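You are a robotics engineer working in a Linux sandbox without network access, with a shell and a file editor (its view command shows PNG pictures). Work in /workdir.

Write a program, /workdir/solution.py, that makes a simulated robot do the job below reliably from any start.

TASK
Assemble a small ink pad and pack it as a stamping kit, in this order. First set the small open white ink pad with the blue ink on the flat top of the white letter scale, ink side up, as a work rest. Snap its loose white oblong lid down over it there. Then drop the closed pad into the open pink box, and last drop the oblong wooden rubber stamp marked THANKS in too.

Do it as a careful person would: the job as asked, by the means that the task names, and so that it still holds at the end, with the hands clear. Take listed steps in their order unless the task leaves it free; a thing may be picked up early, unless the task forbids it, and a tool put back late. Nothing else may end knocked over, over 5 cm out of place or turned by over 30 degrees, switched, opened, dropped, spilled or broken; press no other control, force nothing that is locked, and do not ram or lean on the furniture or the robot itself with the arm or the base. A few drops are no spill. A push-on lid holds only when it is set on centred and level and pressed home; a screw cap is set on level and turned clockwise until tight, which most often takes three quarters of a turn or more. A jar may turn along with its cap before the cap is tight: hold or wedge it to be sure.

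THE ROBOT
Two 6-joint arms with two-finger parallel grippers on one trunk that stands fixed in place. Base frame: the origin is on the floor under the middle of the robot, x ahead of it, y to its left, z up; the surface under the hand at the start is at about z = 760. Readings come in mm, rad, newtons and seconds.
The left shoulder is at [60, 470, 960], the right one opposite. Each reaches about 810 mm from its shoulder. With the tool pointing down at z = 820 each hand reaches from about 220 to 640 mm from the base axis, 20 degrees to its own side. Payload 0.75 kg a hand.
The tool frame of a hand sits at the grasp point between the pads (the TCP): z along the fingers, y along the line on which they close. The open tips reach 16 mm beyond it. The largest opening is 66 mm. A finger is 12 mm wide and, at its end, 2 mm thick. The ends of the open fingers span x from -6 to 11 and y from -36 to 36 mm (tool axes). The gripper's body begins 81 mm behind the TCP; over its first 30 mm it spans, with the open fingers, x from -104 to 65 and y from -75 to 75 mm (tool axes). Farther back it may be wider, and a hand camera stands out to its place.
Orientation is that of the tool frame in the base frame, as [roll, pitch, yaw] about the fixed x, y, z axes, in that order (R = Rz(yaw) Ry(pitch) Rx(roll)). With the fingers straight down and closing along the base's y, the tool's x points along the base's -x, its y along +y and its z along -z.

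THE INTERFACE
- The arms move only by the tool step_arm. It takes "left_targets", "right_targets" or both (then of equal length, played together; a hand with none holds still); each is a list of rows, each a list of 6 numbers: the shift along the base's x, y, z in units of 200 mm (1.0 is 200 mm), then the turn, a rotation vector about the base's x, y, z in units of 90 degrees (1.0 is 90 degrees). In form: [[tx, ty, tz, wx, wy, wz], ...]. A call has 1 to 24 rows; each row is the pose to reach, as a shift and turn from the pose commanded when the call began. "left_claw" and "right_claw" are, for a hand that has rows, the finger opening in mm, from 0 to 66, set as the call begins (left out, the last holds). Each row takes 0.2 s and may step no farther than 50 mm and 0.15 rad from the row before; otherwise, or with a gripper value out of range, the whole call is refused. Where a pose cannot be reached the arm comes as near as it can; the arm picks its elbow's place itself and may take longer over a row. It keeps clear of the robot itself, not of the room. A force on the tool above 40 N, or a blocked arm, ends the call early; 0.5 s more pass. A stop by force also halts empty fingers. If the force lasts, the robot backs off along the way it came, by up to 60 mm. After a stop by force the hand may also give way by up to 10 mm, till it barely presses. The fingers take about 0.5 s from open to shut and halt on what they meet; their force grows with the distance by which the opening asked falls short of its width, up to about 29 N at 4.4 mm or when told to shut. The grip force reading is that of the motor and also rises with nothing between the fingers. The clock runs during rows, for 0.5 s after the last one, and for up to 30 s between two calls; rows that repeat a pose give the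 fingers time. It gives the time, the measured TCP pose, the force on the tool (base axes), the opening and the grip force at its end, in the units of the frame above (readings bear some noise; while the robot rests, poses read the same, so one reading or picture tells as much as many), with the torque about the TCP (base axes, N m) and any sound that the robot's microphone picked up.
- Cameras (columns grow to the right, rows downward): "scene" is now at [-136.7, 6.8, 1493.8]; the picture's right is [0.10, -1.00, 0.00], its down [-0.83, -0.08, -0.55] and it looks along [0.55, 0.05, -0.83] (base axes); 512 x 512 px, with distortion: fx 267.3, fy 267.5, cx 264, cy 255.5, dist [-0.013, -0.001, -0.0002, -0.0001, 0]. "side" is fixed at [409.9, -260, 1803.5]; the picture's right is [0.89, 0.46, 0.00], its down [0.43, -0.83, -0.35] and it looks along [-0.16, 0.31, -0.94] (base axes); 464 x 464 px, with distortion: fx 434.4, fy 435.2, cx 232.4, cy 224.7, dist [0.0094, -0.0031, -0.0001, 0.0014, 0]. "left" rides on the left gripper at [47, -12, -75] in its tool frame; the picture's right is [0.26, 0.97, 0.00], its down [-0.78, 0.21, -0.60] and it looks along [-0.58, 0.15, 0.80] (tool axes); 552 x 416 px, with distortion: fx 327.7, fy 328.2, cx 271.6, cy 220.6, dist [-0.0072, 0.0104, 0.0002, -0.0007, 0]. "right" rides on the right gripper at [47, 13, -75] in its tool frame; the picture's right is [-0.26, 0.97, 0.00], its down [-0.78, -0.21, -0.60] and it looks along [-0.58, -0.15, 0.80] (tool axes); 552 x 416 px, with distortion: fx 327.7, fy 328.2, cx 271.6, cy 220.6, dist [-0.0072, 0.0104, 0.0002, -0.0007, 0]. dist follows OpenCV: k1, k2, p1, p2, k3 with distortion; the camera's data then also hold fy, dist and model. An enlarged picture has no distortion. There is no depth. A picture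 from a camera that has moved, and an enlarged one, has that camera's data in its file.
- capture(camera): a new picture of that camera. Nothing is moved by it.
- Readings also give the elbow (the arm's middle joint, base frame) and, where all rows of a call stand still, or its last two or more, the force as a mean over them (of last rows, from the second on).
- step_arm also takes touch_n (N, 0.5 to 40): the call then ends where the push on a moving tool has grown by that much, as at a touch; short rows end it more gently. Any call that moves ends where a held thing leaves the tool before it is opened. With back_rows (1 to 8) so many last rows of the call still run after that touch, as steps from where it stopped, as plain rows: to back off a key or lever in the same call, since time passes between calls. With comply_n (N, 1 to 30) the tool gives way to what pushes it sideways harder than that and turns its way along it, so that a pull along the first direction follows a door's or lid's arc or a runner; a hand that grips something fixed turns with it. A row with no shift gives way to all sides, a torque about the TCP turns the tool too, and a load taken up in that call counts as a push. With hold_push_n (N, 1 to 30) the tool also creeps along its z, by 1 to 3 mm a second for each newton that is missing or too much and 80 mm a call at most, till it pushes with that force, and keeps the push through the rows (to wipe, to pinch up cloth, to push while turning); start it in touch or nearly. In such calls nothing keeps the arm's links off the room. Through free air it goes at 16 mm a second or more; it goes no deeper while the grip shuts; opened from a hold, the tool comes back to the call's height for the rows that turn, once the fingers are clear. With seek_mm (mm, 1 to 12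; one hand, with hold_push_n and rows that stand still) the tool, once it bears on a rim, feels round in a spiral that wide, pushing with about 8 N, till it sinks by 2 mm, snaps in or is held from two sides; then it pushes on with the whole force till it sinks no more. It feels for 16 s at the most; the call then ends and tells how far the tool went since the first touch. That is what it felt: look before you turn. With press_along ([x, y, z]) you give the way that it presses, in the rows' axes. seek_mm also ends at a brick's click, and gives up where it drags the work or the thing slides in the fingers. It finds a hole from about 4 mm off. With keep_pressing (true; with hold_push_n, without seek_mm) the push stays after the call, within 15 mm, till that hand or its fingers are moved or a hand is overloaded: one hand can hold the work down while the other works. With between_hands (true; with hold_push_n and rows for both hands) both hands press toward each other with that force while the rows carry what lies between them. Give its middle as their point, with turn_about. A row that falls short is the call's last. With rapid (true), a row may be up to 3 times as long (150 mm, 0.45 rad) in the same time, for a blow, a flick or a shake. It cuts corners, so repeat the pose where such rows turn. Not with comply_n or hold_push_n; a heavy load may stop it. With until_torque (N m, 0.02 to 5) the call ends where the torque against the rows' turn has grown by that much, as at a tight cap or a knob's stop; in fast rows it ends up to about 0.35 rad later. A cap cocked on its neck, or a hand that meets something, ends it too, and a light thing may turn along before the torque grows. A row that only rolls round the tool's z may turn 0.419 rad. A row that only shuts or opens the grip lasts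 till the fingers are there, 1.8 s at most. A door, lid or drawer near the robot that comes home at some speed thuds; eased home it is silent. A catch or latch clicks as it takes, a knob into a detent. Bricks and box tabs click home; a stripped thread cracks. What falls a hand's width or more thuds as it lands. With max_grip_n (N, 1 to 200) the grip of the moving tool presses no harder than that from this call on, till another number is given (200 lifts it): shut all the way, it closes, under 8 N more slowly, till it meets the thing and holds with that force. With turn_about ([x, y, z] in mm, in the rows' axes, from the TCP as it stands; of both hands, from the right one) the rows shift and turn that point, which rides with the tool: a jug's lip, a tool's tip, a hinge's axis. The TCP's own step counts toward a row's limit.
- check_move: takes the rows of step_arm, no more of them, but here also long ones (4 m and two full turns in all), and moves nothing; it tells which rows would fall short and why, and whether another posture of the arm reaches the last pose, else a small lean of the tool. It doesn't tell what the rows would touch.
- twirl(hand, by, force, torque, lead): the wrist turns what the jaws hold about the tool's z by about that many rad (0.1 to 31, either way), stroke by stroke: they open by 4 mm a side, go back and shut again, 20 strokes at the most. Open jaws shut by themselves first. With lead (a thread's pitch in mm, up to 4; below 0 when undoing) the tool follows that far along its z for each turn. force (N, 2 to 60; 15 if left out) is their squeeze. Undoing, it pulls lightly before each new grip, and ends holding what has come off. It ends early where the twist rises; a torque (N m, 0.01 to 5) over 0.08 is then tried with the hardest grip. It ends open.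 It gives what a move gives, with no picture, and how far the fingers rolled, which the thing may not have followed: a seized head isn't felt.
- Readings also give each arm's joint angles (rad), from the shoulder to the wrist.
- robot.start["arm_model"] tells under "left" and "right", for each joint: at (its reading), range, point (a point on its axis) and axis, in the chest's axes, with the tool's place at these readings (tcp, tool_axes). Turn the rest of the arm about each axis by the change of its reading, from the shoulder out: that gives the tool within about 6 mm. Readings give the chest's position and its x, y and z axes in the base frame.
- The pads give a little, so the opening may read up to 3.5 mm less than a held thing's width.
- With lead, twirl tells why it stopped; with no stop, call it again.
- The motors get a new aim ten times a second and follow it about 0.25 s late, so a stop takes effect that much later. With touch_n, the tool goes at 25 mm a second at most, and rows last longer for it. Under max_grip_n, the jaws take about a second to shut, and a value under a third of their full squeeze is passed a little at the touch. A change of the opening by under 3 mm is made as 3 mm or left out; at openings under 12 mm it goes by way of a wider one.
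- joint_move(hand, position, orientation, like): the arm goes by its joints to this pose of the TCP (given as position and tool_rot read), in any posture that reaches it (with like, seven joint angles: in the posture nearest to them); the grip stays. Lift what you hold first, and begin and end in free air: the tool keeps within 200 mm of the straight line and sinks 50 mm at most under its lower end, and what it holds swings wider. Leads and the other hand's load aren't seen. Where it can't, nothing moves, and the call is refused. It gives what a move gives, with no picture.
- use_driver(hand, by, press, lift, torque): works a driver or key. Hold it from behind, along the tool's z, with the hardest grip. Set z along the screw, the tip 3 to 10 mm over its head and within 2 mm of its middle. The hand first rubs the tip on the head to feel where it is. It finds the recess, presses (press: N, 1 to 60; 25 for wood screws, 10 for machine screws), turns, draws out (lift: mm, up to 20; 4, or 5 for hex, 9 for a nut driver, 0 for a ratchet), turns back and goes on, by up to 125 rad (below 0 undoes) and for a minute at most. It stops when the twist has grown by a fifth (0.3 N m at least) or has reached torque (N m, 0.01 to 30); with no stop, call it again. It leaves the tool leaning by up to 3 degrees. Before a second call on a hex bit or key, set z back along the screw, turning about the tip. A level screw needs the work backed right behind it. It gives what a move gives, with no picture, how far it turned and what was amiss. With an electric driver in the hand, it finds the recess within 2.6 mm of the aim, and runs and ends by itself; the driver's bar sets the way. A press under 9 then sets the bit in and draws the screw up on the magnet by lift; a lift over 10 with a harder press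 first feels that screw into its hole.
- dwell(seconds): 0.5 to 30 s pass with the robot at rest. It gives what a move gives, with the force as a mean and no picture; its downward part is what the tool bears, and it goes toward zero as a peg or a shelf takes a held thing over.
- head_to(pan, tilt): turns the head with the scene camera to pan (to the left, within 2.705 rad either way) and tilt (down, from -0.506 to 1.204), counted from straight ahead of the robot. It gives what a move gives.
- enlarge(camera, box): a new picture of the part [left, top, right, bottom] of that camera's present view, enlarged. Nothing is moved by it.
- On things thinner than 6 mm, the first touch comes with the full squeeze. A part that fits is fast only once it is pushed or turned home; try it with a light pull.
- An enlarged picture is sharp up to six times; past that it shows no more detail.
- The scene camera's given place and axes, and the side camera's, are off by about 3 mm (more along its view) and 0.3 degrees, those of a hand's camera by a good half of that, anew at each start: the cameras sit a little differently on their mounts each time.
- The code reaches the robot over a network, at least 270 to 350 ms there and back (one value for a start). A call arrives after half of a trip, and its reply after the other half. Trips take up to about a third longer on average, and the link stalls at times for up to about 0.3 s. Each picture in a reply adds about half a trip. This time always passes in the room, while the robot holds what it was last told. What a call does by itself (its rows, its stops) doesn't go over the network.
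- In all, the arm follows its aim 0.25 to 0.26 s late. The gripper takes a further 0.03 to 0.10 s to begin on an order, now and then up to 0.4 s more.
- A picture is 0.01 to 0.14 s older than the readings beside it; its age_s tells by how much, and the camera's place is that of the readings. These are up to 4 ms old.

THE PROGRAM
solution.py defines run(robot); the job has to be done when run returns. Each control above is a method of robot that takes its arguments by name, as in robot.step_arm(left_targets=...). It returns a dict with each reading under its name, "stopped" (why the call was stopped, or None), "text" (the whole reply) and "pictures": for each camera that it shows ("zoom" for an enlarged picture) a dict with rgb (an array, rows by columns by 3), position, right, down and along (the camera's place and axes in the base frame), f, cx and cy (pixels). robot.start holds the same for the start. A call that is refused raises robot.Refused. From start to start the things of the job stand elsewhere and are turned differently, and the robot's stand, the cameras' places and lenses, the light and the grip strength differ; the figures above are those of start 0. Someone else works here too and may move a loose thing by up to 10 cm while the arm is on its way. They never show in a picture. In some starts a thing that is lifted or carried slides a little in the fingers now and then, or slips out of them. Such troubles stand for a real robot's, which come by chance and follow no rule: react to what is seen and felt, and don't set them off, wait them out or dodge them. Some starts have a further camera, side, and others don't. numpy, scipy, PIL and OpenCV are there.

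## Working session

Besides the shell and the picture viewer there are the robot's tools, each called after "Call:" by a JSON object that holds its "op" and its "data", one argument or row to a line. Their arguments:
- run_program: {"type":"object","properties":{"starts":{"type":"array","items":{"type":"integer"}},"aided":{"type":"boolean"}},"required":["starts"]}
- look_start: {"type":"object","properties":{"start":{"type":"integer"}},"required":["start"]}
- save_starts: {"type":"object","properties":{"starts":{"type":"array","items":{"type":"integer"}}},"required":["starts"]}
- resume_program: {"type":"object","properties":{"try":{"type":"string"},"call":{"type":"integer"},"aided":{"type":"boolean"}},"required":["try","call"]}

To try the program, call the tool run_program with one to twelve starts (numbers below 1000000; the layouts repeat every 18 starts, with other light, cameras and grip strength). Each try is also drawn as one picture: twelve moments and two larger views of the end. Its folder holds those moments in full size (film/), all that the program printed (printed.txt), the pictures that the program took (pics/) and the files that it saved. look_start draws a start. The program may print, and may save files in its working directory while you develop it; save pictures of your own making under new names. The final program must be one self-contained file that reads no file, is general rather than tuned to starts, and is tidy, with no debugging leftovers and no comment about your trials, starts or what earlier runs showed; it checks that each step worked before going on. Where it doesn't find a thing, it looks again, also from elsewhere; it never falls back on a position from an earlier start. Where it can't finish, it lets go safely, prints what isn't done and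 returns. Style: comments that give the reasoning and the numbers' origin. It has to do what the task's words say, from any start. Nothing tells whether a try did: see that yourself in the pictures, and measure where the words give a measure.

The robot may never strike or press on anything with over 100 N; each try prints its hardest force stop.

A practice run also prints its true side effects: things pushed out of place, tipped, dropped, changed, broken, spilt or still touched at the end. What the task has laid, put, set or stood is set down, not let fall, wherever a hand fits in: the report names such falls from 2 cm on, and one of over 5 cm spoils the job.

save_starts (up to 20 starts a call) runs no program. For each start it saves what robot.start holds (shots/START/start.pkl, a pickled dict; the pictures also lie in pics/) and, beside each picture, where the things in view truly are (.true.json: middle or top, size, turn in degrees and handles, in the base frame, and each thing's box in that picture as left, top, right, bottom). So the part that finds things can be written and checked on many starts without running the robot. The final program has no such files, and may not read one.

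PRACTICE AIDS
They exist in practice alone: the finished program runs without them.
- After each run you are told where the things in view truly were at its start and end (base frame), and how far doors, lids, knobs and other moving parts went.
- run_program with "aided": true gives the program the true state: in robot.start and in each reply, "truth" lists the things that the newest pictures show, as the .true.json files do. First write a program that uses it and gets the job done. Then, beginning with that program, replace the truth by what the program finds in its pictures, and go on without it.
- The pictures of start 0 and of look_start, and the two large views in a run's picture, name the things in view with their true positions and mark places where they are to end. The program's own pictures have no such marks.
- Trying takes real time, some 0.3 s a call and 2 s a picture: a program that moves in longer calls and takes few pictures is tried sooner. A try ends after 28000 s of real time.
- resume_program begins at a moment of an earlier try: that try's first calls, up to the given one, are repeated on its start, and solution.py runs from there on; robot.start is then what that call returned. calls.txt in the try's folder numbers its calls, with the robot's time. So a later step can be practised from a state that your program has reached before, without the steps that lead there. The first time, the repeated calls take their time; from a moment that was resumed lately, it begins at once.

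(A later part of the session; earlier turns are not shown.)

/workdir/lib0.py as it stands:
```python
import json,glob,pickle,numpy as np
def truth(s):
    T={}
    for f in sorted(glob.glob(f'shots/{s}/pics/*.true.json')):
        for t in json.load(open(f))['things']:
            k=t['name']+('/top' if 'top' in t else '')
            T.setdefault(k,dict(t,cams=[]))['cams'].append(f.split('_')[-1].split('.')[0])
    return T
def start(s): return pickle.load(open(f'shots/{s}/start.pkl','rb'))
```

```bash
cd /workdir && ls runs | tail -12; cut -c1-220 runs/018_start3/log.txt | head -120
```

```text
012_start18
013_start18
014_start18
015_start18
016_start18
017_start0
018_start12
018_start14
018_start18
018_start3
018_start5
018_start6
[0 0s] CLEAR_HANDS
[2 3s] PARK right
[3 5s] PARK left
[8 8s]  glance box True [ 442.4 -122.7  760. ] y-5.2 t0.0 TRUE [446.0, -120.0] z760.0 y85.0 t0
[10 8s]  glance scale True [416.8 166.4 760. ] y-0.4 t0.0 TRUE [420.0, 170.0] z760.0 y-90.0 t0
[13 8s]  glance ink pad True [348.5 314.3 760. ] y-71.5 t0.0 TRUE [352.0, 318.0] z760.0 y19.0 t0
[15 8s]  glance lid True [504.5  36.6 760. ] y-0.4 t0.0 
[19 8s]  glance stamp True [ 371.4 -335.   760. ] y69.8 t0.0 TRUE [377.0, -333.0] z760.0 y-110.0 t0
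[19 8s] REST_PAD
[19 8s] TAKE left ink pad
[20 20s]   fingers 54.0 54.0 0.1
[22 28s]   move l 2 [344.1 327.6 847. ] [-0.5 -0.3 -0.5][-0.1 -0.1 -0.3] F [-12.   8.   1.] s330
[23 28s]   mount True [ 0.6 -0.9  0.2]
[24 28s]  look ink pad True 1 [348.5 314.3 760. ] y-71.5 t0.0 err [-0.2 -5.9 -0.9][ 1.2 -0.6 -3.9] sh [1.0, 1.0] TRUE [352.0, 318.0] z760.0 y19.0 t0
[25 30s]   move l 1 [348.  315.8 797. ] [-0.8  1.1 -0.8][0.1 0.3 0.3] F [-10.   5.   5.] s329
[26 30s]  look ink pad True 1 [349.  314.6 760. ] y-71.4 t0.0 err [-0.4 -5.7 -0.9][ 1.  -0.9 -3.9] sh [1.0, 1.0] TRUE [352.0, 318.0] z760.0 y19.0 t0
[27 32s]   move l 1 [350.1 311.3 792. ] [0.2 1.1 0.7][ 0.1 -0.   0.3] F [-10.   7.   5.] s332
[29 35s]   lower 2 (4, 0) [-0.6 -0.3 -0.9][ 0.3  0.2 -0.1] F [-3.  1.  6.]
[30 36s]   fingers 0 37.9 32.6
[31 36s]  glance scale True [416.8 166.4 760. ] y-0.4 t0.0 TRUE [420.0, 170.0] z760.0 y-90.0 t0
[31 36s] PUT_DOWN left 
[33 44s]   move l 2 [437.2 163.5 814.1] [ 0.3 -0.9  0.2][-0.1 -0.3 -0. ] F [-15.  13.   1.] s491
[34 44s]  grip ink pad [ 0.6 -0.8 -0.3][-0.1  0.3 -0.1] [ 4.1 -0.1 15.9] sh [1.0, 1.0] [434.3 165.1 798.5] y-39.0 t0.3 TRUE [439.0, 167.0] z798.0 y52.0 t1
[37 49s]   lower 3 (6, 1, -4) [ 0.5 -0.3  0.3][-0.3 -0.2 -0.2] F [ 4. -3. 13.]
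[38 51s]   fingers 54.0 53.5 0.0
[39 53s]   move l 1 [427.5 170.  843.8] [-0.5  0.   0.2][ 0.  -0.1 -0.1] F [ 15. -11.  -5.] s481
[40 53s]  look ink pad True 1 [434.9 165.5 778. ] y-39.3 t0.0 err [-0.4 -6.1 -1.4][ 1.3 -0.8 -3.9] sh [1.0, 1.0] TRUE [439.0, 168.0] z778.0 y51.0 t0
[40 53s] SNAP_LID
[40 53s] TAKE left lid
[41 55s]   fingers 54.0 53.8 0.0
[43 63s]   move l 2 [447.   37.  833.5] [0.1 1.5 0. ][-0.1  0.3  0.1] F [-10.  18.   3.] s518
[44 63s]  look lid True 1 [504.5  36.6 760. ] y-0.4 t0.0 err [  2.1 -10.4   0.7][ 1.9  0.1 -3.7] sh [1.0, 1.0] TRUE [510.0, 40.0] z760.0 y-90.0 t0
[47 68s]   move l 3 [484.1  36.7 792.4] [ 1.6 -0.5 -0.4][-0.1  0.1  0. ] F [ 13. -17.  -7.] s537
[48 68s]  look lid True 1 [505.1  36.2 760. ] y-0.4 t0.0 err [  2.1 -10.5   0.7][ 2.   0.1 -3.7] sh [1.0, 1.0] TRUE [510.0, 40.0] z760.0 y-90.0 t0
[50 72s]   move l 2 [492.7  36.3 789.1] [1.4 0.1 0.1][ 0.1  0.1 -0. ] F [-15.  19.   4.] s543
[52 74s]   lower 2 (4, 0) [-0.5 -0.  -0.1][0.1 0.1 0.1] F [  7. -11.   8.]
[53 76s]   fingers 0 37.9 32.6
[54 76s]  glance ink pad True [435.  164.6 778. ] y-39.1 t0.0 TRUE [439.0, 168.0] z778.0 y51.0 t0
[57 86s]   move l 3 [399.9 120.8 837.9] [ 0.8 -0.5  0.1][-0.3 -0.1 -0.1] F [-10.  10.   5.] s386
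[58 86s]  grip lid [-0.4 -0.1 -0.1][-0.4  0.1  0. ] [ 3.9 -0.1 18.3] sh [1.0, 1.0] [405.7 116.1 820.4] y-39.0 t0.2 TRUE [410.0, 119.0] z819.0 y-129.0 t1
[59 86s]  look ink pad True 1 [435.  164.6 778. ] y-39.1 t0.0 err [  1.5 -11.2   0.9][ 2.1 -0.4 -3.8] sh [0.87, 0.87] TRUE [439.0, 168.0] z778.0 y51.0 t0
[59 86s] SEAT_LID left
[60 92s]   move l 1 [430.1 168.7 821.2] [-1.   0.  -0.2][ 0.2  0.1 -0.1] F [ 2. -4.  7.] s373
[61 92s]  grip lid [ 0. -0. -0.][ 0. -0.  0.] [ 3.9 -0.1 18.3] sh [1.0, 1.0] [433.9 164.7 803.4] y-39.3 t0.2 TRUE [438.0, 170.0] z802.0 y-129.0 t0
[65 98s]   move l 4 [430.2 168.7 813.2] [-1.1 -1.2  1. ][-0.2 -0.2 -0.2] F [5. 0. 6.] s372
[67 100s]   lower 2 (5, 1) [-0.7  0.5  1.6][0.2 0.3 0.2] F [-9.  7.  8.]
[68 102s]   press [ 0.4  0.1 -0.2][0. 0. 0.] F [-4.  2. 12.]
[69 103s]   press [-0.2  0.4 -0.2][-0.   0.3 -0.3] F [-3.  0. 17.]
[70 105s]   press [-0.4  0.6 -0.3][0.2 0.2 0.2] F [ 5. -4. 22.]
[71 106s]   press [-1.   0.9 -0.2][0.2 0.3 0.1] F [11. -7. 28.]
[71 106s] PRINT Setback: row 1 steps farther than a row can; nothing moved
[71 106s] CLEAR_HANDS
[73 109s]    STOPPED stopped in row 1 (left hand): the force on the tool passed its limit at 41 N (the readings are from after the stop); the commanded pose is now the measured one
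[73 109s] PRINT Setback: the left hand stopped: stopped in row 1 (left hand): the force on the tool passed its limit at 41 N (the readings are from after the stop); the commanded pose is now the measured one
[73 109s] CLEAR_HANDS
[75 112s] PARK left
[77 120s]   move l 2 [ 283.5  420.  1046. ] [ -2.4   5.2 -14.9][0.3 1.6 0.1] F [  1.  -3. -10.] s367
[78 121s] PARK right
[82 124s]  glance box True [ 442.4 -122.7  760. ] y-5.2 t0.0 TRUE [446.0, -120.0] z760.0 y85.0 t0
[83 124s]  glance scale True [416.9 166.5 760. ] y-0.4 t0.0 TRUE [420.0, 170.0] z760.0 y-90.0 t0
[84 124s]  glance ink pad False [435.  164.6 778. ] y-39.1 t0.0 TRUE [435.0, 165.0] z778.0 y51.0 t0
[88 124s]  glance lid True [435.  167.3 778. ] y-39.1 t0.0 TRUE [434.0, 169.0] z784.0 y-129.0 t0
[89 124s]  glance stamp True [ 371.4 -334.9  760. ] y69.9 t0.0 TRUE [377.0, -333.0] z760.0 y-110.0 t0
[91 138s]   move l 2 [ 403.5  130.  1006. ] [-0.5  1.7 -0.7][0.8 0.2 0.2] F [-16.  16.  -9.] s542
[93 142s]   move l 1 [ 263.5  130.  1006. ] [ 1.9 -1.4  2.1][-0.4 -0.3 -0.1] F [ 12. -15.   4.] s467
[95 148s]   move l 1 [ 403.5  420.  1006. ] [ 1.4 -3.3  0.2][-0.1  0.3 -0.3] F [-14.   0.  -7.] s426
[97 152s]   move l 1 [ 263.5  420.  1006. ] [1.3 0.3 2. ][ 0.  -0.6 -0.2] F [13. -1.  3.] s323
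[100 160s]   move r 2 [ 395.9 -122.7 1006. ] [ 0.3 -1.1 -2. ][ 0.3  0.1 -0.3] F [-16. -18.  -8.] s542
[102 162s]   move r 1 [ 403.5 -130.  1006. ] [ 1.5 -0.8 -1.2][-0.3  0.3  0.2] F [-15. -14.  -7.] s542
[104 167s]   move r 1 [ 263.5 -130.  1006. ] [-0.6  0.1  0.4][ 0.  -0.1  0.1] F [11. 17.  5.] s467
[106 173s]   move r 1 [ 403.5 -420.  1006. ] [-0.6  2.6  2.3][ 0.1 -0.2  0.1] F [-15.  -1.  -8.] s426
[107 173s]  SEARCH ink pad True [1037.9 -369.5  760. ] y-0.5 t0.0 TRUE [435.0, 165.0] z778.0 y51.0 t0
[107 173s] REST_PAD
[107 173s] TAKE right ink pad
[108 175s]   fingers 54.0 54.0 0.0
[108 175s] PRINT Setback: the right hand cannot get at the ink pad
[108 175s] CLEAR_HANDS
[110 178s] PARK left
[111 179s] PARK right
[115 182s]  glance box True [ 442.4 -122.7  760. ] y-5.2 t0.0 TRUE [446.0, -120.0] z760.0 y85.0 t0
[116 182s]  glance scale True [416.9 166.5 760. ] y-0.4 t0.0 TRUE [420.0, 170.0] z760.0 y-90.0 t0
[117 182s]  glance ink pad False [1037.9 -369.5  760. ] y-0.5 t0.0 TRUE [435.0, 165.0] z778.0 y51.0 t0
[121 182s]  glance lid True [435.  167.3 778. ] y-39.1 t0.0 TRUE [434.0, 169.0] z784.0 y-129.0 t0
[122 182s]  glance stamp True [ 371.4 -335.   760. ] y69.9 t0.0 TRUE [377.0, -333.0] z760.0 y-110.0 t0
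[123 191s]   move r 1 [ 403.5 -420.  1006. ] [-1.4 -2.2 -1.2][-0.2  0.5  0.1] F [-14.  -1.  -5.] s426
[124 191s]  SEARCH ink pad True [1064.7 -368.   760. ] y1.4 t0.0 TRUE [435.0, 165.0] z778.0 y51.0 t0
[124 191s] REST_PAD
[124 191s] TAKE right ink pad
[125 193s]   fingers 54.0 54.0 0.0
[125 193s] PRINT Setback: the right hand cannot get at the ink pad
[125 193s] CLEAR_HANDS
[127 196s] PARK right
[128 198s] PARK left
[132 200s]  glance box True [ 442.4 -122.7  760. ] y-5.2 t0.0 TRUE [446.0, -120.0] z760.0 y85.0 t0
[133 200s]  glance scale True [416.9 166.5 760. ] y-0.4 t0.0 TRUE [420.0, 170.0] z760.0 y-90.0 t0
[134 200s]  glance ink pad False [1064.7 -368.   760. ] y1.4 t0.0 TRUE [435.0, 165.0] z778.0 y51.0 t0
[138 200s]  glance lid True [435.  167.3 778. ] y-39.2 t0.0 TRUE [434.0, 169.0] z784.0 y-129.0 t0
[139 200s]  glance stamp True [ 371.4 -335.   760. ] y69.8 t0.0 TRUE [377.0, -333.0] z760.0 y-110.0 t0
[140 209s]   move r 1 [ 403.5 -420.  1006. ] [-1.2 -0.2 -1.2][-0.  -0.2  0. ] F [-15.   0.  -4.] s426
[141 209s]  SEARCH ink pad True [1039.3 -368.5  760. ] y-0.4 t0.0 TRUE [435.0, 165.0] z778.0 y51.0 t0
[141 209s] REST_PAD
[141 209s] TAKE right ink pad
[142 211s]   fingers 54.0 54.0 0.0
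[142 211s] PRINT Setback: the right hand cannot get at the ink pad
[142 211s] CLEAR_HANDS
[144 214s] PARK right
[145 215s] PARK left
[149 218s]  glance box True [ 442.4 -122.7  760. ] y-5.2 t0.0 TRUE [446.0, -120.0] z760.0 y85.0 t0
[150 218s]  glance scale True [416.9 166.5 760. ] y-0.4 t0.0 TRUE [420.0, 170.0] z760.0 y-90.0 t0
[151 218s]  glance ink pad False [1039.3 -368.5  760. ] y-0.4 t0.0 TRUE [435.0, 165.0] z778.0 y51.0 t0
[155 218s]  glance lid True [435.  167.3 778. ] y-39.1 t0.0 TRUE [434.0, 169.0] z784.0 y-129.0 t0
[156 218s]  glance stamp True [ 371.4 -335.   760. ] y69.8 t0.0 TRUE [377.0, -333.0] z760.0 y-110.0 t0
[157 226s]   move r 1 [ 403.5 -420.  1006. ] [-0.2  0.   2.1][-0.   0.1 -0.3] F [-15.  -1.  -5.] s426
[158 226s]  SEARCH ink pad True [1034.1 -369.3  760. ] y-1.0 t0.0 TRUE [435.0, 165.0] z778.0 y51.0 t0
[158 226s] REST_PAD
[158 226s] TAKE right ink pad
[159 228s]   fingers 54.0 54.0 0.0
[159 228s] PRINT Setback: the right hand cannot get at the ink pad
[159 228s] CLEAR_HANDS
[161 231s] PARK right
```

```bash
cd /workdir && for s in 14 6; do echo == $s; grep -v glance runs/018_start$s/log.txt | cut -c1-200 | awk '/Setback/{n++} n<4' | tail -42; done
```

```text
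== 14
[3 5s] PARK left
[19 8s] REST_PAD
[19 8s] TAKE left ink pad
[20 19s]   fingers 54.0 54.0 0.1
[22 27s]   move l 2 [452.8 337.6 847. ] [-0.1  0.9  0.6][-0.2  0.2  0.1] F [-14.   6.   3.] s423
[23 27s]   mount True [ 2.1  0.9 -3. ]
[24 27s]  look ink pad True 1 [456.4 324.1 760. ] y-75.2 t0.0 err [-6.1 -0.1 -0.6][-0.4 -1.5  1.2] sh [1.0, 1.0] TRUE [462.0, 321.0] z760.0 y15.0 t0
[25 30s]   move l 1 [456.  325.5 797. ] [ 0.3 -0.   0.2][ 0.1 -0.1 -0. ] F [-11.   5.   4.] s423
[26 30s]  look ink pad True 1 [456.5 323.6 760. ] y-75.2 t0.0 err [-6.2  0.  -0.5][-0.6 -1.6  1.2] sh [1.0, 1.0] TRUE [462.0, 321.0] z760.0 y15.0 t0
[27 32s]   move l 1 [457.4 320.2 792. ] [-0.4  0.1 -1.2][-0.1 -0.  -0. ] F [-14.   6.   4.] s426
[29 34s]   lower 2 (4, 0) [ 1.1 -0.5  1.3][-0.1 -0.2 -0.1] F [-9.  5.  4.]
[30 36s]   fingers 0 37.9 29.9
[31 36s] PUT_DOWN left 
[32 41s]   move l 1 [438.3 171.9 816.3] [-0.3 -0.7  0.4][-0.2 -0.3 -0.1] F [-15.  12.   1.] s484
[33 41s]  grip ink pad [ 0.3  0.9 -0.5][0.  0.1 0.1] [ 4.6 -0.1 17.7] sh [0.97, 0.97] [434.5 173.9 798.9] y-38.6 t0.2 TRUE [439.0, 169.0] z798.0 y51.0 t0
[36 46s]   lower 3 (6, 1, -4) [ 1.3 -1.2  0.6][-0.2 -0.3  0.2] F [ 4. -4. 12.]
[37 48s]   fingers 54.0 53.9 0.2
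[38 50s]   move l 1 [428.9 177.7 846.2] [-0.5  1.4 -1.9][0.3 0.2 0.1] F [ 15. -12.  -6.] s476
[39 50s]  look ink pad True 1 [436.3 172.3 778. ] y-38.1 t0.0 err [-6.2 -0.2 -1.7][-0.3 -1.7  1.2] sh [1.0, 1.0] TRUE [440.0, 167.0] z778.0 y52.0 t0
[39 50s] SNAP_LID
[39 50s] TAKE left lid
[40 52s]   fingers 54.0 53.9 0.1
[42 60s]   move l 2 [472.9  49.1 852.9] [-1.6 -1.3  0.2][-0.1  0.3  0.3] F [ 3. -3.  5.] s531
[43 60s]  look lid True 1 [504.6  44.1 760. ] y0.1 t0.0 err [-5.8 -2.5 -2. ][-0.4 -1.2  0.5] sh [1.0, 1.0] TRUE [510.0, 40.0] z760.0 y-90.0 t0
[44 62s]   move l 1 [504.6  46.3 826.6] [-0.3 -1.1  0.3][-0.3  0.1 -0.4] F [-18.  18.   2.] s551
[45 62s]  look lid True 1 [504.2  43.4 760. ] y0.1 t0.0 err [-5.8 -2.5 -0.9][-0.3 -1.2  0.5] sh [1.0, 1.0] TRUE [510.0, 40.0] z760.0 y-90.0 t0
[46 64s]   move l 1 [511.6  45.4 794.3] [ 0.4 -0.   1.6][-0.2 -0.1  0.1] F [-14.  16.   3.] s554
[48 67s]   lower 2 (4, 0) [-0.8 -1.   1. ][-0.   0.   0.1] F [-19.  20.   4.]
[49 69s]   fingers 0 37.7 29.9
[50 69s] PRINT Setback: row 1 steps farther than a row can; nothing moved
[50 69s] CLEAR_HANDS
[51 71s] PUT_DOWN left 
[54 76s]   move l 3 [516.1  43.6 803.4] [0.8 0.5 0.1][ 0.1 -0.1  0.3] F [-19.  22.   2.] s559
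[55 76s]  grip lid [ 0.4 -1.1 -0.6][-0.3 -0.   0.3] [20.8  0.5 15.9] sh [1.0, 1.0] [504.4  42.8 780.5] y0.2 t0.5 TRUE [511.0, 40.0] z780.0 y-90.0 t0
[58 81s]   lower 3 (6, 1, -4) [ 0.7 -1.5  0.3][-0.1 -0.4 -0.1] F [-17.  18.   8.]
[59 83s]   fingers 54.0 53.7 0.0
[59 83s] PRINT Setback: row 1 steps farther than a row can; nothing moved
[59 83s] CLEAR_HANDS
[61 86s] PARK left
[61 86s] PRINT Setback: row 1 steps farther than a row can; nothing moved
[61 86s] CLEAR_HANDS
[63 90s] PARK left
== 6
[47 71s]  look lid True 1 [461.7  38.4 760. ] y-0.1 t0.0 err [-3.1 17.1 -5.5][0.7 3.9 0.7] sh [1.0, 1.0] TRUE [460.0, 40.0] z760.0 y-90.0 t0
[48 73s]   move l 1 [453.1  38.5 790. ] [ 0.5  0.3 -0.3][ 0.4  0.  -0. ] F [-6.  9.  4.] s532
[50 75s]   lower 2 (4, 0) [ 1.7 -0.5  1.8][-0.1 -0.3 -0. ] F [ 1. -3.  6.]
[51 77s]   fingers 0 37.8 32.7
[55 88s]   move l 3 [361.3 130.5 837.6] [ 1.6 -0.1  0.6][ 0.2 -0.5  0.1] F [ 3. -4.  7.] s377
[56 88s]  grip lid [ 1.9 -0.7  3.8][ 0.3  0.8 -0.3] [ 8.6 -0.1 22.6] sh [1.0, 1.0] [364.1 129.3 814.1] y-42.0 t0.5 TRUE [361.0, 128.0] z812.0 y-133.0 t0
[57 88s]  look ink pad True 1 [393.3 176.9 778. ] y-42.3 t0.0 err [-2.8 14.8 -7.1][0.5 3.8 0.5] sh [0.93, 0.93] TRUE [392.0, 177.0] z778.0 y-133.0 t0
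[57 88s] SEAT_LID left
[58 92s]   move l 1 [392.  178.1 827.7] [ 0.8  0.4 -0.5][ 0.  -0.  -0.2] F [ 10. -12.  -5.] s361
[59 92s]  grip lid [-0.  0.  0.][0. 0. 0.] [ 8.6 -0.1 22.6] sh [1.0, 1.0] [394.1 177.3 803. ] y-42.5 t0.0 TRUE [391.0, 173.0] z803.0 y-133.0 t1
[60 94s]   move l 1 [391.9 178.1 819.7] [-0.  -0.4  0.4][ 0.  -0.2 -0.4] F [ 2. -2.  6.] s360
[62 96s]   lower 2 (5, 1) [ 1.5 -2.3  6.5][-0.4 -0.8 -0.7] F [-1.  0. 12.]
[63 100s]   move l 1 [360.4 130.7 837.3] [-0.4 -0.1 -1.2][ 0.1 -0.1 -0.2] F [-8. 12.  2.] s374
[64 100s]  grip lid [ 0.2  0.  -0.1][-0.1  1.1  0. ] [ 8.8 -0.1 22.5] sh [1.0, 1.0] [361.2 129.5 811.9] y-42.4 t1.2 TRUE [360.0, 129.0] z811.0 y-133.0 t1
[65 100s]  look ink pad True 1 [393.9 176.5 778. ] y-42.1 t0.0 err [-2.8 14.6 -6.8][0.7 3.7 0.5] sh [1.0, 1.0] TRUE [393.0, 176.0] z778.0 y-133.0 t0
[65 100s] SEAT_LID left
[66 105s]   move l 1 [392.4 177.9 827.7] [ 1.2 -0.6  1.1][ 0.2 -0.3 -0.2] F [10. -9. -5.] s357
[67 105s]  grip lid [0. 0. 0.][-0.1  0.  -0. ] [ 8.8 -0.1 22.6] sh [1.0, 1.0] [395.3 176.  804.7] y-42.3 t0.4 TRUE [393.0, 172.0] z804.0 y-133.0 t1
[71 111s]   move l 4 [392.4 177.9 819.7] [ 0.4  0.  -0.2][ 0.2  0.  -0.1] F [-10.   8.   3.] s356
[72 112s]   lower 1 (5, 1) [ 2.3 -1.6  8.3][-0.3 -0.7  0. ] F [ 2. -4.  8.]
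[73 115s]   move l 1 [360.4 131.1 837.5] [0.6 0.2 0.2][-0.1 -0.5 -0.1] F [ 1.  3. -9.] s370
[74 115s]  grip lid [ 0.1 -0.  -0.1][0.  0.7 0.1] [ 8.9 -0.1 22.5] sh [1.0, 1.0] [362.6 129.9 813.6] y-42.3 t0.4 TRUE [362.0, 130.0] z813.0 y-132.0 t0
[75 115s]  look ink pad True 1 [393.3 177.7 778. ] y-42.1 t0.0 err [-2.7 14.7 -6.2][0.6 3.9 0.5] sh [0.95, 0.95] TRUE [392.0, 178.0] z778.0 y-132.0 t0
[75 115s] SEAT_LID left
[76 120s]   move l 1 [393.  180.7 827.7] [ 1.6 -1.6  1.9][ 0.1 -0.  -0.2] F [10. -9. -4.] s354
[77 120s]  grip lid [-0.   0.   0.1][-0.  0.  0.] [ 8.8 -0.1 22.6] sh [1.0, 1.0] [396.3 177.5 805.4] y-42.3 t0.2 TRUE [394.0, 173.0] z804.0 y-133.0 t1
[81 126s]   move l 4 [393.  180.8 819.8] [ 0.5  0.  -0.7][ 0.2 -0.2 -0.5] F [ 8. -7. -8.] s353
[83 128s]   lower 2 (5, 1) [ 1.1 -1.5  2.8][-0.  -0.1  0.1] F [-9. 10.  5.]
[84 130s]   press [-0.9 -0.7 -0.8][-0.1  0.3  0.1] F [-4.  4.  9.]
[85 131s]   press [-1.4  0.6 -1.4][ 0.6  0.2 -0.1] F [ 1.  0. 15.]
[86 133s]    ! heard: snap
[86 133s]   press [-1.9  1.6 -1.3][ 0.4  0.8 -0. ] F [ 5. -4. 20.]
[86 133s] PRINT Setback: row 1 steps farther than a row can; nothing moved
[86 133s] CLEAR_HANDS
[88 137s]    ! left hand out of reach, approached as far as the arm can: row 1 (row 1: the arm can't take that pose from this posture; short by 0.0 mm and 0.087 rad)
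[88 137s]   fingers 54.0 53.6 0.0
[88 137s] PRINT Setback: the hand cannot get to the place
[88 137s] CLEAR_HANDS
[90 139s] PARK left
[90 139s] PRINT Setback: row 1 steps farther than a row can; nothing moved
[90 139s] CLEAR_HANDS
[92 142s] PARK left
```

```bash
cd /workdir && ls runs/018_start3 runs/018_start3/film; sed -n 60,76p runs/018_start3/calls.txt | cut -c1-400
```

```text
runs/018_start3:
calls.txt
film
film.png
log.txt
pics
printed.txt
solution.py

runs/018_start3/film:
00_0s.png
01_20s.png
02_49s.png
03_73s.png
04_99s.png
05_124s.png
06_158s.png
07_193s.png
08_230s.png
09_267s.png
10_305s.png
11_342s.png
60 91.6 s step_arm
61 92.0 s enlarge
62 94.0 s step_arm
63 95.3 s step_arm
64 96.5 s step_arm
65 97.8 s step_arm
66 99.0 s step_arm
67 100.3 s step_arm
68 101.8 s step_arm
69 103.2 s step_arm
70 104.7 s step_arm
71 106.2 s step_arm
72 107.9 s dwell
73 109.1 s step_arm
74 110.5 s dwell
75 112.0 s dwell
76 117.8 s step_arm
```

```bash
cd /workdir && cat t7.py | head -40; grep "look" runs/018_start6/log.txt | cut -c1-200 | head; ls shots
```

```text
import sys,time; from main import *
import lib0
np.set_printoptions(linewidth=200,suppress=True,precision=0)
def setup(s):
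    class R: start=lib0.start(s)
    T=lib0.truth(s); b=Bench(); L,Rr=Arm(R,'left'),Arm(R,'right')
    for t,n,o in((b.pad,'blue dye ink pad',90),(b.lid,'blue dye pad lid',90),(b.stamp,'wooden stamp',0),(b.box,'gift box',0),(b.scale,'letter scale',90)):
        t.pose=lying(*T[n]['centre'][:2],760,(T[n]['yaw']+o)*DEG)
    return R,b,L,Rr
def desc(a,tool,ref):
    if tool is None: return 'NONE'
    r=inverse(ref)@tool@inverse(DOWN); z=r[:3,2]
    return f"{a.side[0]} {r[:3,3]} p{np.degrees(np.arcsin(z[0])):.0f} r{np.degrees(np.arcsin(z[1])):.0f} s{a.stretch(tool):.0f} j6 {a.posture(tool)[5]:.1f}"
def take(b,a,t):
    g=b.plan_grip(a,t); d=desc(a,g,t.pose)
    if g is not None: a.held,a.grip=t,inverse(g)@t.pose
    return d
if __name__=='__main__':
  for s in (map(int,sys.argv[1:]) if sys.argv[1:] else range(18)):
    t0=time.time(); R,b,L,Rr=setup(s); out=[]
    take(b,L,b.pad); g=b.plan_rest(L); b.pad.pose=g@L.grip; L.held=None
    out.append('lid '+take(b,L,b.lid))
    if L.held: g=b.plan_seat(L); assert g is not None
    b.closed.pose=b.pad.pose; b.pad.pose=b.lid.pose=None; L.held=None
    take(b,L,b.closed); a=L; g=b.plan_release(L)
    if g is None:
        class V:
            @staticmethod
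            def bare(p): return p[:,0].min()>b.scale.pose[0,3]-150 and p[:,0].max()<b.scale.pose[0,3]+135 and not np.any(b.scale.covers(p)&(p[:,0]<b.scale.pose[0,3]-72))
        g=b.plan_handover(L,Rr,V)
        if g is None: print(s,out,'NO HANDOVER'); continue
        b.closed.pose=b.resting(b.closed,g@L.grip); L.held=None; out.append(f"relay {b.closed.pose[:3,3]} s{L.stretch(g):.0f} "+take(b,Rr,b.closed)[-22:-7]); a=Rr; g=b.plan_release(Rr)
    out.append('pad '+desc(a,g,b.box.pose))
    if g is not None: b.closed.pose=b.resting(b.closed,g@a.grip)
    a.held=None; take(b,Rr,b.stamp); g=b.plan_release(Rr); out.append('stamp '+desc(Rr,g,b.box.pose))
    print(s,' | '.join(out),f"{time.time()-t0:.0f}s")
[26 35s]  look ink pad True 1 [413.9 441.5 760. ] y-19.7 t0.0 err [ 0.8  0.9 -0.5][-1.1  2.9 -0.4] sh [1.0, 1.0] TRUE [413.0, 441.0] z760.0 y-110.0 t0
[28 38s]  look ink pad True 1 [414.1 439.3 760. ] y-19.9 t0.0 err [ 1.   0.8 -0.8][-1.   3.3 -0.4] sh [1.0, 1.0] TRUE [413.0, 441.0] z760.0 y-110.0 t0
[41 58s]  look ink pad True 1 [390.9 168.4 778. ] y-42.3 t0.0 err [ 1.   0.7 -1.9][-0.8  3.3 -0.4] sh [1.0, 1.0] TRUE [392.0, 177.0] z778.0 y-133.0 t0
[45 68s]  look lid True 1 [462.1  38.7 760. ] y-0.1 t0.0 err [-3.2 17.1 -5.3][0.7 3.9 0.7] sh [1.0, 0.26] TRUE [460.0, 40.0] z760.0 y-90.0 t0
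[47 71s]  look lid True 1 [461.7  38.4 760. ] y-0.1 t0.0 err [-3.1 17.1 -5.5][0.7 3.9 0.7] sh [1.0, 1.0] TRUE [460.0, 40.0] z760.0 y-90.0 t0
[57 88s]  look ink pad True 1 [393.3 176.9 778. ] y-42.3 t0.0 err [-2.8 14.8 -7.1][0.5 3.8 0.5] sh [0.93, 0.93] TRUE [392.0, 177.0] z778.0 y-133.0 t0
[65 100s]  look ink pad True 1 [393.9 176.5 778. ] y-42.1 t0.0 err [-2.8 14.6 -6.8][0.7 3.7 0.5] sh [1.0, 1.0] TRUE [393.0, 176.0] z778.0 y-133.0 t0
[75 115s]  look ink pad True 1 [393.3 177.7 778. ] y-42.1 t0.0 err [-2.7 14.7 -6.2][0.6 3.9 0.5] sh [0.95, 0.95] TRUE [392.0, 178.0] z778.0 y-132.0 t0
0
1
10
11
12
13
14
15
16
17
2
3
4
5
6
7
8
9
```

```bash
cd /workdir && for s in 5 12; do echo == $s; grep -v "glance.*True" runs/018_start$s/log.txt | cut -c1-190 | awk '/Setback/{n++} n<4' | grep -v "move\|fingers" | tail -46; done
```

```text
== 5
[0 0s] CLEAR_HANDS
[2 3s] PARK right
[3 5s] PARK left
[19 8s] REST_PAD
[19 8s] TAKE left ink pad
[22 24s]   mount True [ 3.1 -1.1 -2.2]
[23 24s]  look ink pad True 1 [378.1 327.4 760. ] y-0.0 t0.0 err [-1.8  2.1 -0.5][-2.2 -0.1  1.7] sh [1.0, 1.0] TRUE [378.0, 326.0] z760.0 y90.0 t0
[25 28s]  look ink pad True 1 [378.  325.7 760. ] y-0.4 t0.0 err [-1.7  2.  -0.3][-2.   0.2  1.7] sh [1.0, 1.0] TRUE [378.0, 326.0] z760.0 y90.0 t0
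[28 32s]   lower 2 (4, 0) [-0.1  0.4 -0.3][-0.1  0.2 -0. ] F [ 3. -0.  6.]
[30 34s] PUT_DOWN left 
[32 39s]  grip ink pad [0.6 0.2 3. ][ 0.1  0.3 -0.1] [ 3.9 -0.2 19.6] sh [0.98, 0.98] [387.9 171.3 795.5] y-42.5 t0.2 TRUE [388.0, 172.0] z795.0 y48.0 t1
[35 44s]   lower 3 (6, 1, -4) [ 1.3 -1.4 -0.2][-0.3 -0.4 -0.4] F [ 4. -4. 12.]
[38 48s]  look ink pad True 1 [389.2 169.9 778. ] y-42.7 t0.0 err [-1.9  2.7 -0.9][-2.6 -0.1  1.7] sh [1.0, 1.0] TRUE [388.0, 170.0] z778.0 y47.0 t0
[38 48s] SNAP_LID
[38 48s] TAKE left lid
[41 55s]  look lid True 1 [457.5  40.3 760. ] y-0.7 t0.0 err [-3.4  2.2 -1.3][-2.5  0.2  0.3] sh [1.0, 1.0] TRUE [460.0, 40.0] z760.0 y-90.0 t0
[44 59s]  look lid True 1 [456.9  39.6 760. ] y-1.0 t0.0 err [-3.3  2.1 -0.8][-2.3  0.2  0.3] sh [1.0, 1.0] TRUE [460.0, 40.0] z760.0 y-90.0 t0
[47 63s]   lower 1 (4, 0) [ 1.2 -1.2  7.9][-0.6 -0.4 -0. ] F [-11.  12.   4.]
[47 63s] PRINT Setback: a finger landed on something beside the lid
[47 63s] CLEAR_HANDS
[49 66s] PARK left
[49 66s] CLEAR_HANDS
[51 69s] PARK left
[51 69s] CLEAR_HANDS
[53 72s] PARK left
== 12
[41 58s]  look lid True 1 [470.1   0.7 760. ] y-90.6 t0.0 err [ 9.8 -4.5  6.5][ 4.8 -2.  -5.6] sh [1.0, 0.27] TRUE [460.0, -10.0] z760.0 y-90.0 t0
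[46 72s]  look lid False 2 [470.1   0.7 760. ] y-90.6 t0.0 err [ 9.8 -4.5  6.5][ 4.8 -2.  -5.6] sh [0.15] TRUE [460.0, -10.0] z760.0 y-90.0 t0
[46 72s] PRINT Setback: the lid is not where it was
[46 72s] CLEAR_HANDS
[48 76s] PARK left
[52 90s] PARK right
[60 92s] REST_PAD
[60 92s] SNAP_LID
[60 92s] TAKE left lid
[65 112s]  look lid True 1 [466.3  -3.7 760. ] y-0.7 t0.0 err [ 9.9 -4.5  6.9][ 4.9 -1.9 -5.6] sh [1.0, 0.36] TRUE [460.0, -10.0] z760.0 y-90.0 t0
[65 112s] PRINT Setback: the left hand cannot get at the lid
[65 112s] CLEAR_HANDS
[67 116s] PARK left
[71 131s] PARK right
[79 134s] REST_PAD
[79 134s] SNAP_LID
[79 134s] TAKE left lid
[84 154s]  look lid True 1 [464.3 -17.2 760. ] y-0.3 t0.0 err [ 19.9 -14.5   6.6][ 4.8 -1.9 -5.2] sh [1.0, 0.31] TRUE [460.0, -10.0] z760.0 y-90.0 t0
[89 161s]  look lid True 1 [466.1 -16.  760. ] y-0.2 t0.0 err [ 20.  -14.4   6.9][ 4.7 -1.8 -5.2] sh [1.0, 1.0] TRUE [460.0, -10.0] z760.0 y-90.0 t0
[93 167s]   lower 2 (4, 0) [-1.7  0.1 -0.2][0.2 0.2 0.1] F [-12.  16.   7.]
[95 168s]  glance ink pad False [391.4 109.1 778. ] y-45.8 t0.0 TRUE [387.0, 116.0] z778.0 y44.0 t0
[98 178s]  grip lid [-0.3  0.  -0.1][-0.2  0.1 -0.1] [ 3.9 -0.1 19.3] sh [0.99, 0.98] [352.5  67.  822.5] y-45.5 t0.2 TRUE [335.0, 73.0] z813.0 y-137.0 t2
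[99 178s]  look ink pad True 1 [405.3 109.8 787.8] y-44.3 t2.3 err [ 20.  -14.4   6.9][ 4.7 -1.8 -5.2] sh [1.0, 0.58] TRUE [387.0, 116.0] z778.0 y44.0 t0
[99 178s] SEAT_LID left
[101 188s]    ! left hand out of reach, approached as far as the arm can: row 11 (row 11: joint 4 at its end (1 is at the shoulder); short by 17.0 mm and 0.035 rad)
[102 190s]    ! left hand out of reach, approached as far as the arm can: row 1 (row 1: the arm can't take that pose from this posture; short by 4.0 mm and 0.017 rad)
[103 191s]    ! left hand out of reach, approached as far as the arm can: row 1 (row 1: the arm can't take that pose from this posture; short by 6.0 mm and 0.017 rad)
[105 195s]  grip lid [-0.  0. -0.][-0.  0. -0.] [ 3.8 -0.1 19.3] sh [0.98, 0.98] [397.5 101.6 826.5] y-45.8 t2.5 TRUE [379.0, 107.0] z818.0 y-137.0 t3
[110 220s]   lower 1 (5, 1) [ -0.6 -11.   28.7][-3.4  0.4 -1.5] F [-1.  2.  4.]
[111 225s]    ! left hand out of reach, approached as far as the arm can: row 20 (row 20: joint 6 at its end (1 is at the shoulder); short by 3.0 mm and 0.017 rad)
[115 237s]    ! left hand out of reach, approached as far as the arm can: row 1 (row 1: the arm can't take that pose from this posture; short by 18.0 mm and 0.087 rad)
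[116 238s]    ! left hand out of reach, approached as far as the arm can: row 1 (row 1: the arm can't take that pose from this posture; short by 11.0 mm and 0.122 rad)
[118 240s]  grip lid [-0.2  0.   0.1][-0.1 -0.1 -0.1] [ 3.6 -0.1 19.3] sh [0.99, 0.99] [365.3  65.1 844. ] y-52.2 t0.3 TRUE [348.0, 79.0] z829.0 y-143.0 t3
[119 240s]  look ink pad True 1 [406.3  99.8 790.7] y-45.2 t2.9 err [ 20.  -14.4   6.9][ 4.7 -1.8 -5.2] sh [1.0, 1.0] TRUE [387.0, 116.0] z778.0 y44.0 t0
[119 240s] SEAT_LID left
[129 287s]  grip lid [ 0.1 -0.  -0.1][ 0.  0. -0.] [ 3.7 -0.1 19.2] sh [0.97, 0.97] [393.8  98.2 824.2] y-49.9 t5.5 TRUE [372.0, 109.0] z807.0 y-141.0 t8
[139 336s]   lower 2 (5, 1) [-8.2 -1.9 16.3][-0.6  7.  -4.6] F [-7.  8.  5.]
[151 386s]  grip lid [0.1 0.  0.1][-0.1  0.1 -0.2] [ 3.9 -0.1 19.4] sh [0.98, 0.98] [360.9  64.  830.1] y-48.5 t4.3 TRUE [344.0, 78.0] z813.0 y-139.0 t7
[152 386s]  look ink pad True 1 [406.8 104.4 790.6] y-43.9 t3.0 err [ 20.  -14.4   6.9][ 4.7 -1.8 -5.2] sh [1.0, 1.0] TRUE [388.0, 119.0] z778.0 y45.0 t0
[152 386s] SEAT_LID left
[162 434s]  grip lid [ 3.8 -0.   3.7][0.  5.9 0.3] [ 7.6 -0.1 23.1] sh [0.93, 0.77] [394.9 103.6 818.3] y-49.2 t8.8 TRUE [373.0, 113.0] z799.0 y-140.0 t12
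[162 434s] CLEAR_HANDS
[163 437s] PUT_DOWN left 
[167 460s]    ! left hand out of reach, approached as far as the arm can: row 22 (row 22: joint 6 at its end (1 is at the shoulder); short by 5.0 mm and 0.035 rad)
[168 461s]    ! left hand out of reach, approached as far as the arm can: row 2 (row 2: joint 6 at its end (1 is at the shoulder); short by 4.0 mm and 0.035 rad)
[169 462s]    ! left hand out of reach, approached as far as the arm can: row 2 (row 2: joint 6 at its end (1 is at the shoulder); short by 4.0 mm and 0.035 rad)
```

```bash
cd /workdir && grep -n "lid" runs/018_start12/log.txt | cut -c1-200 | head -24; echo; sed -n '/SNAP_LID/,/Setback/p' runs/018_start5/log.txt | cut -c1-200 | head -14; grep -v "glance.*True" runs/018_start5/log.txt | cut -c1-170 | awk '/Setback/{n++} n>=4' | head -30
```

```text
7:[15 8s]  glance lid True [464.2 -17.2 760. ] y-0.3 t0.0 
29:[37 47s] TAKE left lid
32:[41 58s]  look lid True 1 [470.1   0.7 760. ] y-90.6 t0.0 err [ 9.8 -4.5  6.5][ 4.8 -2.  -5.6] sh [1.0, 0.27] TRUE [460.0, -10.0] z760.0 y-90.0 t0
34:[46 72s]  look lid False 2 [470.1   0.7 760. ] y-90.6 t0.0 err [ 9.8 -4.5  6.5][ 4.8 -2.  -5.6] sh [0.15] TRUE [460.0, -10.0] z760.0 y-90.0 t0
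35:[46 72s] PRINT Setback: the lid is not where it was
43:[59 92s]  glance lid True [464.2 -17.3 760. ] y-0.2 t0.0 
47:[60 92s] TAKE left lid
50:[65 112s]  look lid True 1 [466.3  -3.7 760. ] y-0.7 t0.0 err [ 9.9 -4.5  6.9][ 4.9 -1.9 -5.6] sh [1.0, 0.36] TRUE [460.0, -10.0] z760.0 y-90.0 t0
51:[65 112s] PRINT Setback: the left hand cannot get at the lid
59:[78 134s]  glance lid True [464.3 -17.2 760. ] y-0.3 t0.0 
63:[79 134s] TAKE left lid
66:[84 154s]  look lid True 1 [464.3 -17.2 760. ] y-0.3 t0.0 err [ 19.9 -14.5   6.6][ 4.8 -1.9 -5.2] sh [1.0, 0.31] TRUE [460.0, -10.0] z760.0 y-90.0 t0
68:[89 161s]  look lid True 1 [466.1 -16.  760. ] y-0.2 t0.0 err [ 20.  -14.4   6.9][ 4.7 -1.8 -5.2] sh [1.0, 1.0] TRUE [460.0, -10.0] z760.0 y-90.0 t0
74:[98 178s]  grip lid [-0.3  0.  -0.1][-0.2  0.1 -0.1] [ 3.9 -0.1 19.3] sh [0.99, 0.98] [352.5  67.  822.5] y-45.5 t0.2 TRUE [335.0, 73.0] z813.0 y-137.0 t2
81:[105 195s]  grip lid [-0.  0. -0.][-0.  0. -0.] [ 3.8 -0.1 19.3] sh [0.98, 0.98] [397.5 101.6 826.5] y-45.8 t2.5 TRUE [379.0, 107.0] z818.0 y-137.0 t3
88:[118 240s]  grip lid [-0.2  0.   0.1][-0.1 -0.1 -0.1] [ 3.6 -0.1 19.3] sh [0.99, 0.99] [365.3  65.1 844. ] y-52.2 t0.3 TRUE [348.0, 79.0] z829.0 y-143.0 t3
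92:[129 287s]  grip lid [ 0.1 -0.  -0.1][ 0.  0. -0.] [ 3.7 -0.1 19.2] sh [0.97, 0.97] [393.8  98.2 824.2] y-49.9 t5.5 TRUE [372.0, 109.0] z807.0 y-141.0 t8
96:[151 386s]  grip lid [0.1 0.  0.1][-0.1  0.1 -0.2] [ 3.9 -0.1 19.4] sh [0.98, 0.98] [360.9  64.  830.1] y-48.5 t4.3 TRUE [344.0, 78.0] z813.0 y-139.0 t7
100:[162 434s]  grip lid [ 3.8 -0.   3.7][0.  5.9 0.3] [ 7.6 -0.1 23.1] sh [0.93, 0.77] [394.9 103.6 818.3] y-49.2 t8.8 TRUE [373.0, 113.0] z799.0 y-140.0 t12
139:[190 498s] PRINT Not done: snap the lid on; drop the closed pad into the box; drop the stamp into the box

[38 48s] SNAP_LID
[38 48s] TAKE left lid
[39 50s]   fingers 54.0 53.8 0.0
[40 55s]   move l 1 [447.9  52.  869.5] [-1.7  1.9  0.6][ 0.1  0.4 -0.1] F [-15.  19.  -0.] s542
[41 55s]  look lid True 1 [457.5  40.3 760. ] y-0.7 t0.0 err [-3.4  2.2 -1.3][-2.5  0.2  0.3] sh [1.0, 1.0] TRUE [460.0, 40.0] z760.0 y-90.0 t0
[43 59s]   move l 2 [467.1  45.1 800.3] [ 0.7  1.  -0.5][ 0.2  0.  -0.4] F [ 9. -9. -7.] s551
[44 59s]  look lid True 1 [456.9  39.6 760. ] y-1.0 t0.0 err [-3.3  2.1 -0.8][-2.3  0.2  0.3] sh [1.0, 1.0] TRUE [460.0, 40.0] z760.0 y-90.0 t0
[46 62s]   move l 2 [472.4  43.4 794.1] [ 1.4 -0.3  0.1][-0.  -0.1  0. ] F [ 19. -21.  -6.] s555
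[47 63s]   lower 1 (4, 0) [ 1.2 -1.2  7.9][-0.6 -0.4 -0. ] F [-11.  12.   4.]
[47 63s] PRINT Setback: a finger landed on something beside the lid
[66 89s] SNAP_LID
[66 89s] TAKE left lid
[67 95s]   fingers 54.0 53.8 0.1
[69 104s]   move l 2 [447.9  51.9 869.5] [-2.1 -1.1  2.1][ 0.1 -0.1 -0.3] F [-16.  19.  -1.] s542
[53 72s] PRINT Setback: row 1 steps farther than a row can; nothing moved
[53 72s] CLEAR_HANDS
[55 76s] PARK left
[57 86s]   move l 2 [ 283.5  420.  1046. ] [-3.  -0.5 -0.1][-0.1  0.3  0.4] F [11. -4.  3.] s367
[58 87s] PARK right
[66 89s] REST_PAD
[66 89s] SNAP_LID
[66 89s] TAKE left lid
[67 95s]   fingers 54.0 53.8 0.1
[69 104s]   move l 2 [447.9  51.9 869.5] [-2.1 -1.1  2.1][ 0.1 -0.1 -0.3] F [-16.  19.  -1.] s542
[70 104s]  look lid True 1 [457.6  40.2 760. ] y-0.7 t0.0 err [-3.6  2.3 -1.2][-2.5  0.2  0.2] sh [1.0, 1.0] TRUE [460.0, 40.0] z760.0 y-90.0 t0
[71 107s]   move l 1 [467.1  45.1 800.3] [-1.2 -0.7  1.3][-0.4 -0.2 -0.2] F [ 2. -5.  5.] s551
[72 107s]  look lid True 1 [456.5  39.5 760. ] y-1.2 t0.0 err [-3.5  2.1 -1.1][-2.3  0.3  0.2] sh [1.0, 1.0] TRUE [460.0, 40.0] z760.0 y-90.0 t0
[75 112s]   move l 3 [472.   43.2 794.1] [1.3 0.8 1. ][-0.1  0.  -0.1] F [-2.  2. -8.] s555
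[77 114s]   lower 2 (4, 0) [-0.3  0.5 -1.4][0.1 0.  0.2] F [-12.  15.   3.]
[78 116s]   fingers 0 37.8 33.2
[82 125s]   move l 3 [370.2 119.8 840.4] [ 0.5 -1.1  1.2][-0.1 -0.1 -0.1] F [ 11. -12.  -6.] s445
[83 125s]  grip lid [0.7 0.6 0.1][-0.4  0.  -0. ] [20.3  0.6 17.7] sh [0.98, 0.98] [356.3 129.1 821.3] y-43.0 t0.4 TRUE [359.0, 128.0] z822.0 y-131.0 t1
[84 125s]  look ink pad True 1 [386.9 170.7 778. ] y-43.0 t0.0 err [-3.6  3.   0.6][-2.5 -0.1  1.4] sh [1.0, 1.0] TRUE [388.0, 170.0] z778.0 y47.0 t0
[84 125s] SEAT_LID left
[86 130s]   move l 2 [401.4 160.4 823.8] [ 0.9 -0.6  1.8][-0.6 -0.1 -0.1] F [ 3. -3. -8.] s439
[87 130s]  grip lid [-0.  0.  0.][-0. -0. -0.] [20.3  0.6 17.7] sh [1.0, 1.0] [387.8 169.8 805.2] y-43.1 t0.6 TRUE [391.0, 168.0] z805.0 y-133.0 t1
[91 136s]   move l 4 [401.4 160.4 815.8] [ 0.  -0.2  0.3][-0.1 -0.   0.1] F [ 15. -12.  -6.] s438
[93 139s]   lower 2 (5, 1) [-0.2 -0.   2.4][-0.1  0.2  0.3] F [1. 0. 5.]
[94 140s]   press [ 0.4  1.7 -1.1][ 0.4 -0.2 -0.2] F [ 1. -2. 10.]
[95 142s]    ! heard: snap
[95 142s]   press [-0.3  1.3 -1.4][ 0.3 -0.2 -0.3] F [ 9. -9. 17.]
[96 144s]   move l 1 [370.4 120.2 840.8] [1.3 0.7 0.6][-0.  -0.1  0.4] F [ -0.   1. -10.] s445
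[97 144s]  grip lid [-0.1 -0.2 -0.5][ 1.2  0.2 -0.6] [20.1  0.4 17.3] sh [1.0, 1.0] [357.1 130.9 821.6] y-42.3 t1.3 TRUE [359.0, 129.0] z821.0 y-132.0 t1
[99 144s]  look ink pad False 2 [386.9 170.7 778. ] y-43.0 t0.0 err [-3.6  3.   0.6][-2.5 -0.1  1.4] sh [0.58, 0.0] TRUE [359.0, 128.0] z815.0 y48.0 t1
```

```bash
cd /workdir && ls runs/018_start12/pics | grep png | sed -n 1,40p | tr '\n' ' '; grep -n "capture\|enlarge" runs/018_start12/calls.txt | sed -n 1,30p | tr '\n' ';'; cat ds.py | head -50; sed -n 26,34p runs/018_start12/log.txt | cut -c1-200
```

```text
000_left.png 000_right.png 000_scene.png 000_side.png 007_scene.png 008_zoom.png 009_zoom.png 010_zoom.png 011_zoom.png 012_zoom.png 013_zoom.png 014_zoom.png 015_zoom.png 017_zoom.png 018_zoom.png 019_zoom.png 020_zoom.png 021_zoom.png 025_left.png 027_zoom.png 029_zoom.png 035_zoom.png 038_zoom.png 044_zoom.png 049_zoom.png 055_zoom.png 056_left.png 069_scene.png 070_zoom.png 071_zoom.png 072_zoom.png 073_zoom.png 074_zoom.png 082_zoom.png 093_scene.png 094_zoom.png 095_zoom.png 096_zoom.png 097_zoom.png 098_zoom.png 6:6 8.2 s capture;7:7 8.8 s enlarge;8:8 9.8 s enlarge;9:9 10.8 s enlarge;10:10 11.4 s enlarge;11:11 12.0 s enlarge;12:12 12.6 s enlarge;13:13 13.2 s enlarge;14:14 13.8 s enlarge;15:15 14.8 s enlarge;16:16 15.6 s enlarge;17:17 16.1 s enlarge;18:18 16.7 s enlarge;19:19 17.7 s enlarge;22:22 25.1 s capture;23:23 25.7 s enlarge;25:25 28.3 s enlarge;30:30 34.4 s enlarge;32:32 40.0 s enlarge;37:37 47.1 s enlarge;41:41 58.1 s enlarge;45:45 71.9 s enlarge;46:46 72.5 s capture;55:55 92.7 s capture;56:56 93.2 s enlarge;57:57 94.1 s enlarge;58:58 94.8 s enlarge;59:59 95.4 s enlarge;60:60 96.0 s enlarge;65:65 112.8 s enlarge;import pickle,numpy as np,cv2
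from ba import camR,project
STARTS=[18,19,20,21,22,27,30,31,32]
NAMES={'pad':'blue dye ink pad','lid':'blue dye pad lid','stamp':'wooden stamp','box':'gift box','scale':'letter scale'}
def load(s):
    L=pickle.load(open(f'runs/006_start{s}/log.pkl','rb')); T={t['name']:t for t in L['start']['truth'] if 'centre' in t}
    return L,{k:T[n] for k,n in NAMES.items()}
def pics(L,tag): return [e['pic'] for e in L['log'] if e['tag']==tag]
def grid(ims,cols):
    h=max(i.shape[0] for i in ims);w=max(i.shape[1] for i in ims); W=np.zeros((h*((len(ims)+cols-1)//cols),w*cols,3),np.uint8)
    for k,i in enumerate(ims): W[k//cols*h:k//cols*h+i.shape[0],k%cols*w:k%cols*w+i.shape[1]]=i
    return W
def save(W,n='pics/a.png'): cv2.imwrite(n,W[...,::-1])
def rect(p,c,yaw,z,hx,hy,s):
    "top view, object's x to the right, y up"
    X,Y=np.meshgrid(np.arange(-hx*s,hx*s)/s,-np.arange(-hy*s,hy*s)/s); a=np.radians(yaw)
    G=np.stack([c[0]+X*np.cos(a)-Y*np.sin(a),c[1]+X*np.sin(a)+Y*np.cos(a),X*0+z],-1)
    uv=project(p,camR(p),p['position'],G).astype(np.float32)
    return cv2.remap(p['rgb'],uv[...,0],uv[...,1],cv2.INTER_CUBIC)
def runpic(f):
    import json
    d=json.load(open(f[:-4]+'.json')); d=d.get('camera',d) if isinstance(d.get('camera'),dict) else d
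    d['rgb']=cv2.imread(f)[...,::-1].copy(); return d
[36 47s]   move l 1 [388.6 120.3 847.1] [ 0.2  0.6 -2.1][-0.  -0.   0.4] F [ 13. -13.  -6.] s487
[37 47s]  look ink pad True 1 [389.9 108.5 778. ] y-47.2 t0.0 err [10.8 -5.2 -3.4][ 5.4 -1.2 -5.6] sh [1.0, 1.0] TRUE [387.0, 116.0] z778.0 y44.0 t0
[37 47s] SNAP_LID
[37 47s] TAKE left lid
[38 49s]   fingers 54.0 53.8 0.0
[40 58s]   move l 2 [398.2 -16.9 820.1] [-1.5  0.1 -0.8][0.2 0.4 0. ] F [-5. 11.  5.] s530
[41 58s]  look lid True 1 [470.1   0.7 760. ] y-90.6 t0.0 err [ 9.8 -4.5  6.5][ 4.8 -2.  -5.6] sh [1.0, 0.27] TRUE [460.0, -10.0] z760.0 y-90.0 t0
[44 72s]   move l 3 [470.7  58.2 828.2] [ 2.1 -0.1  1.9][ 0.2 -0.4  0.3] F [ 16. -11.  -6.] s514
[46 72s]  look lid False 2 [470.1   0.7 760. ] y-90.6 t0.0 err [ 9.8 -4.5  6.5][ 4.8 -2.  -5.6] sh [0.15] TRUE [460.0, -10.0] z760.0 y-90.0 t0
```

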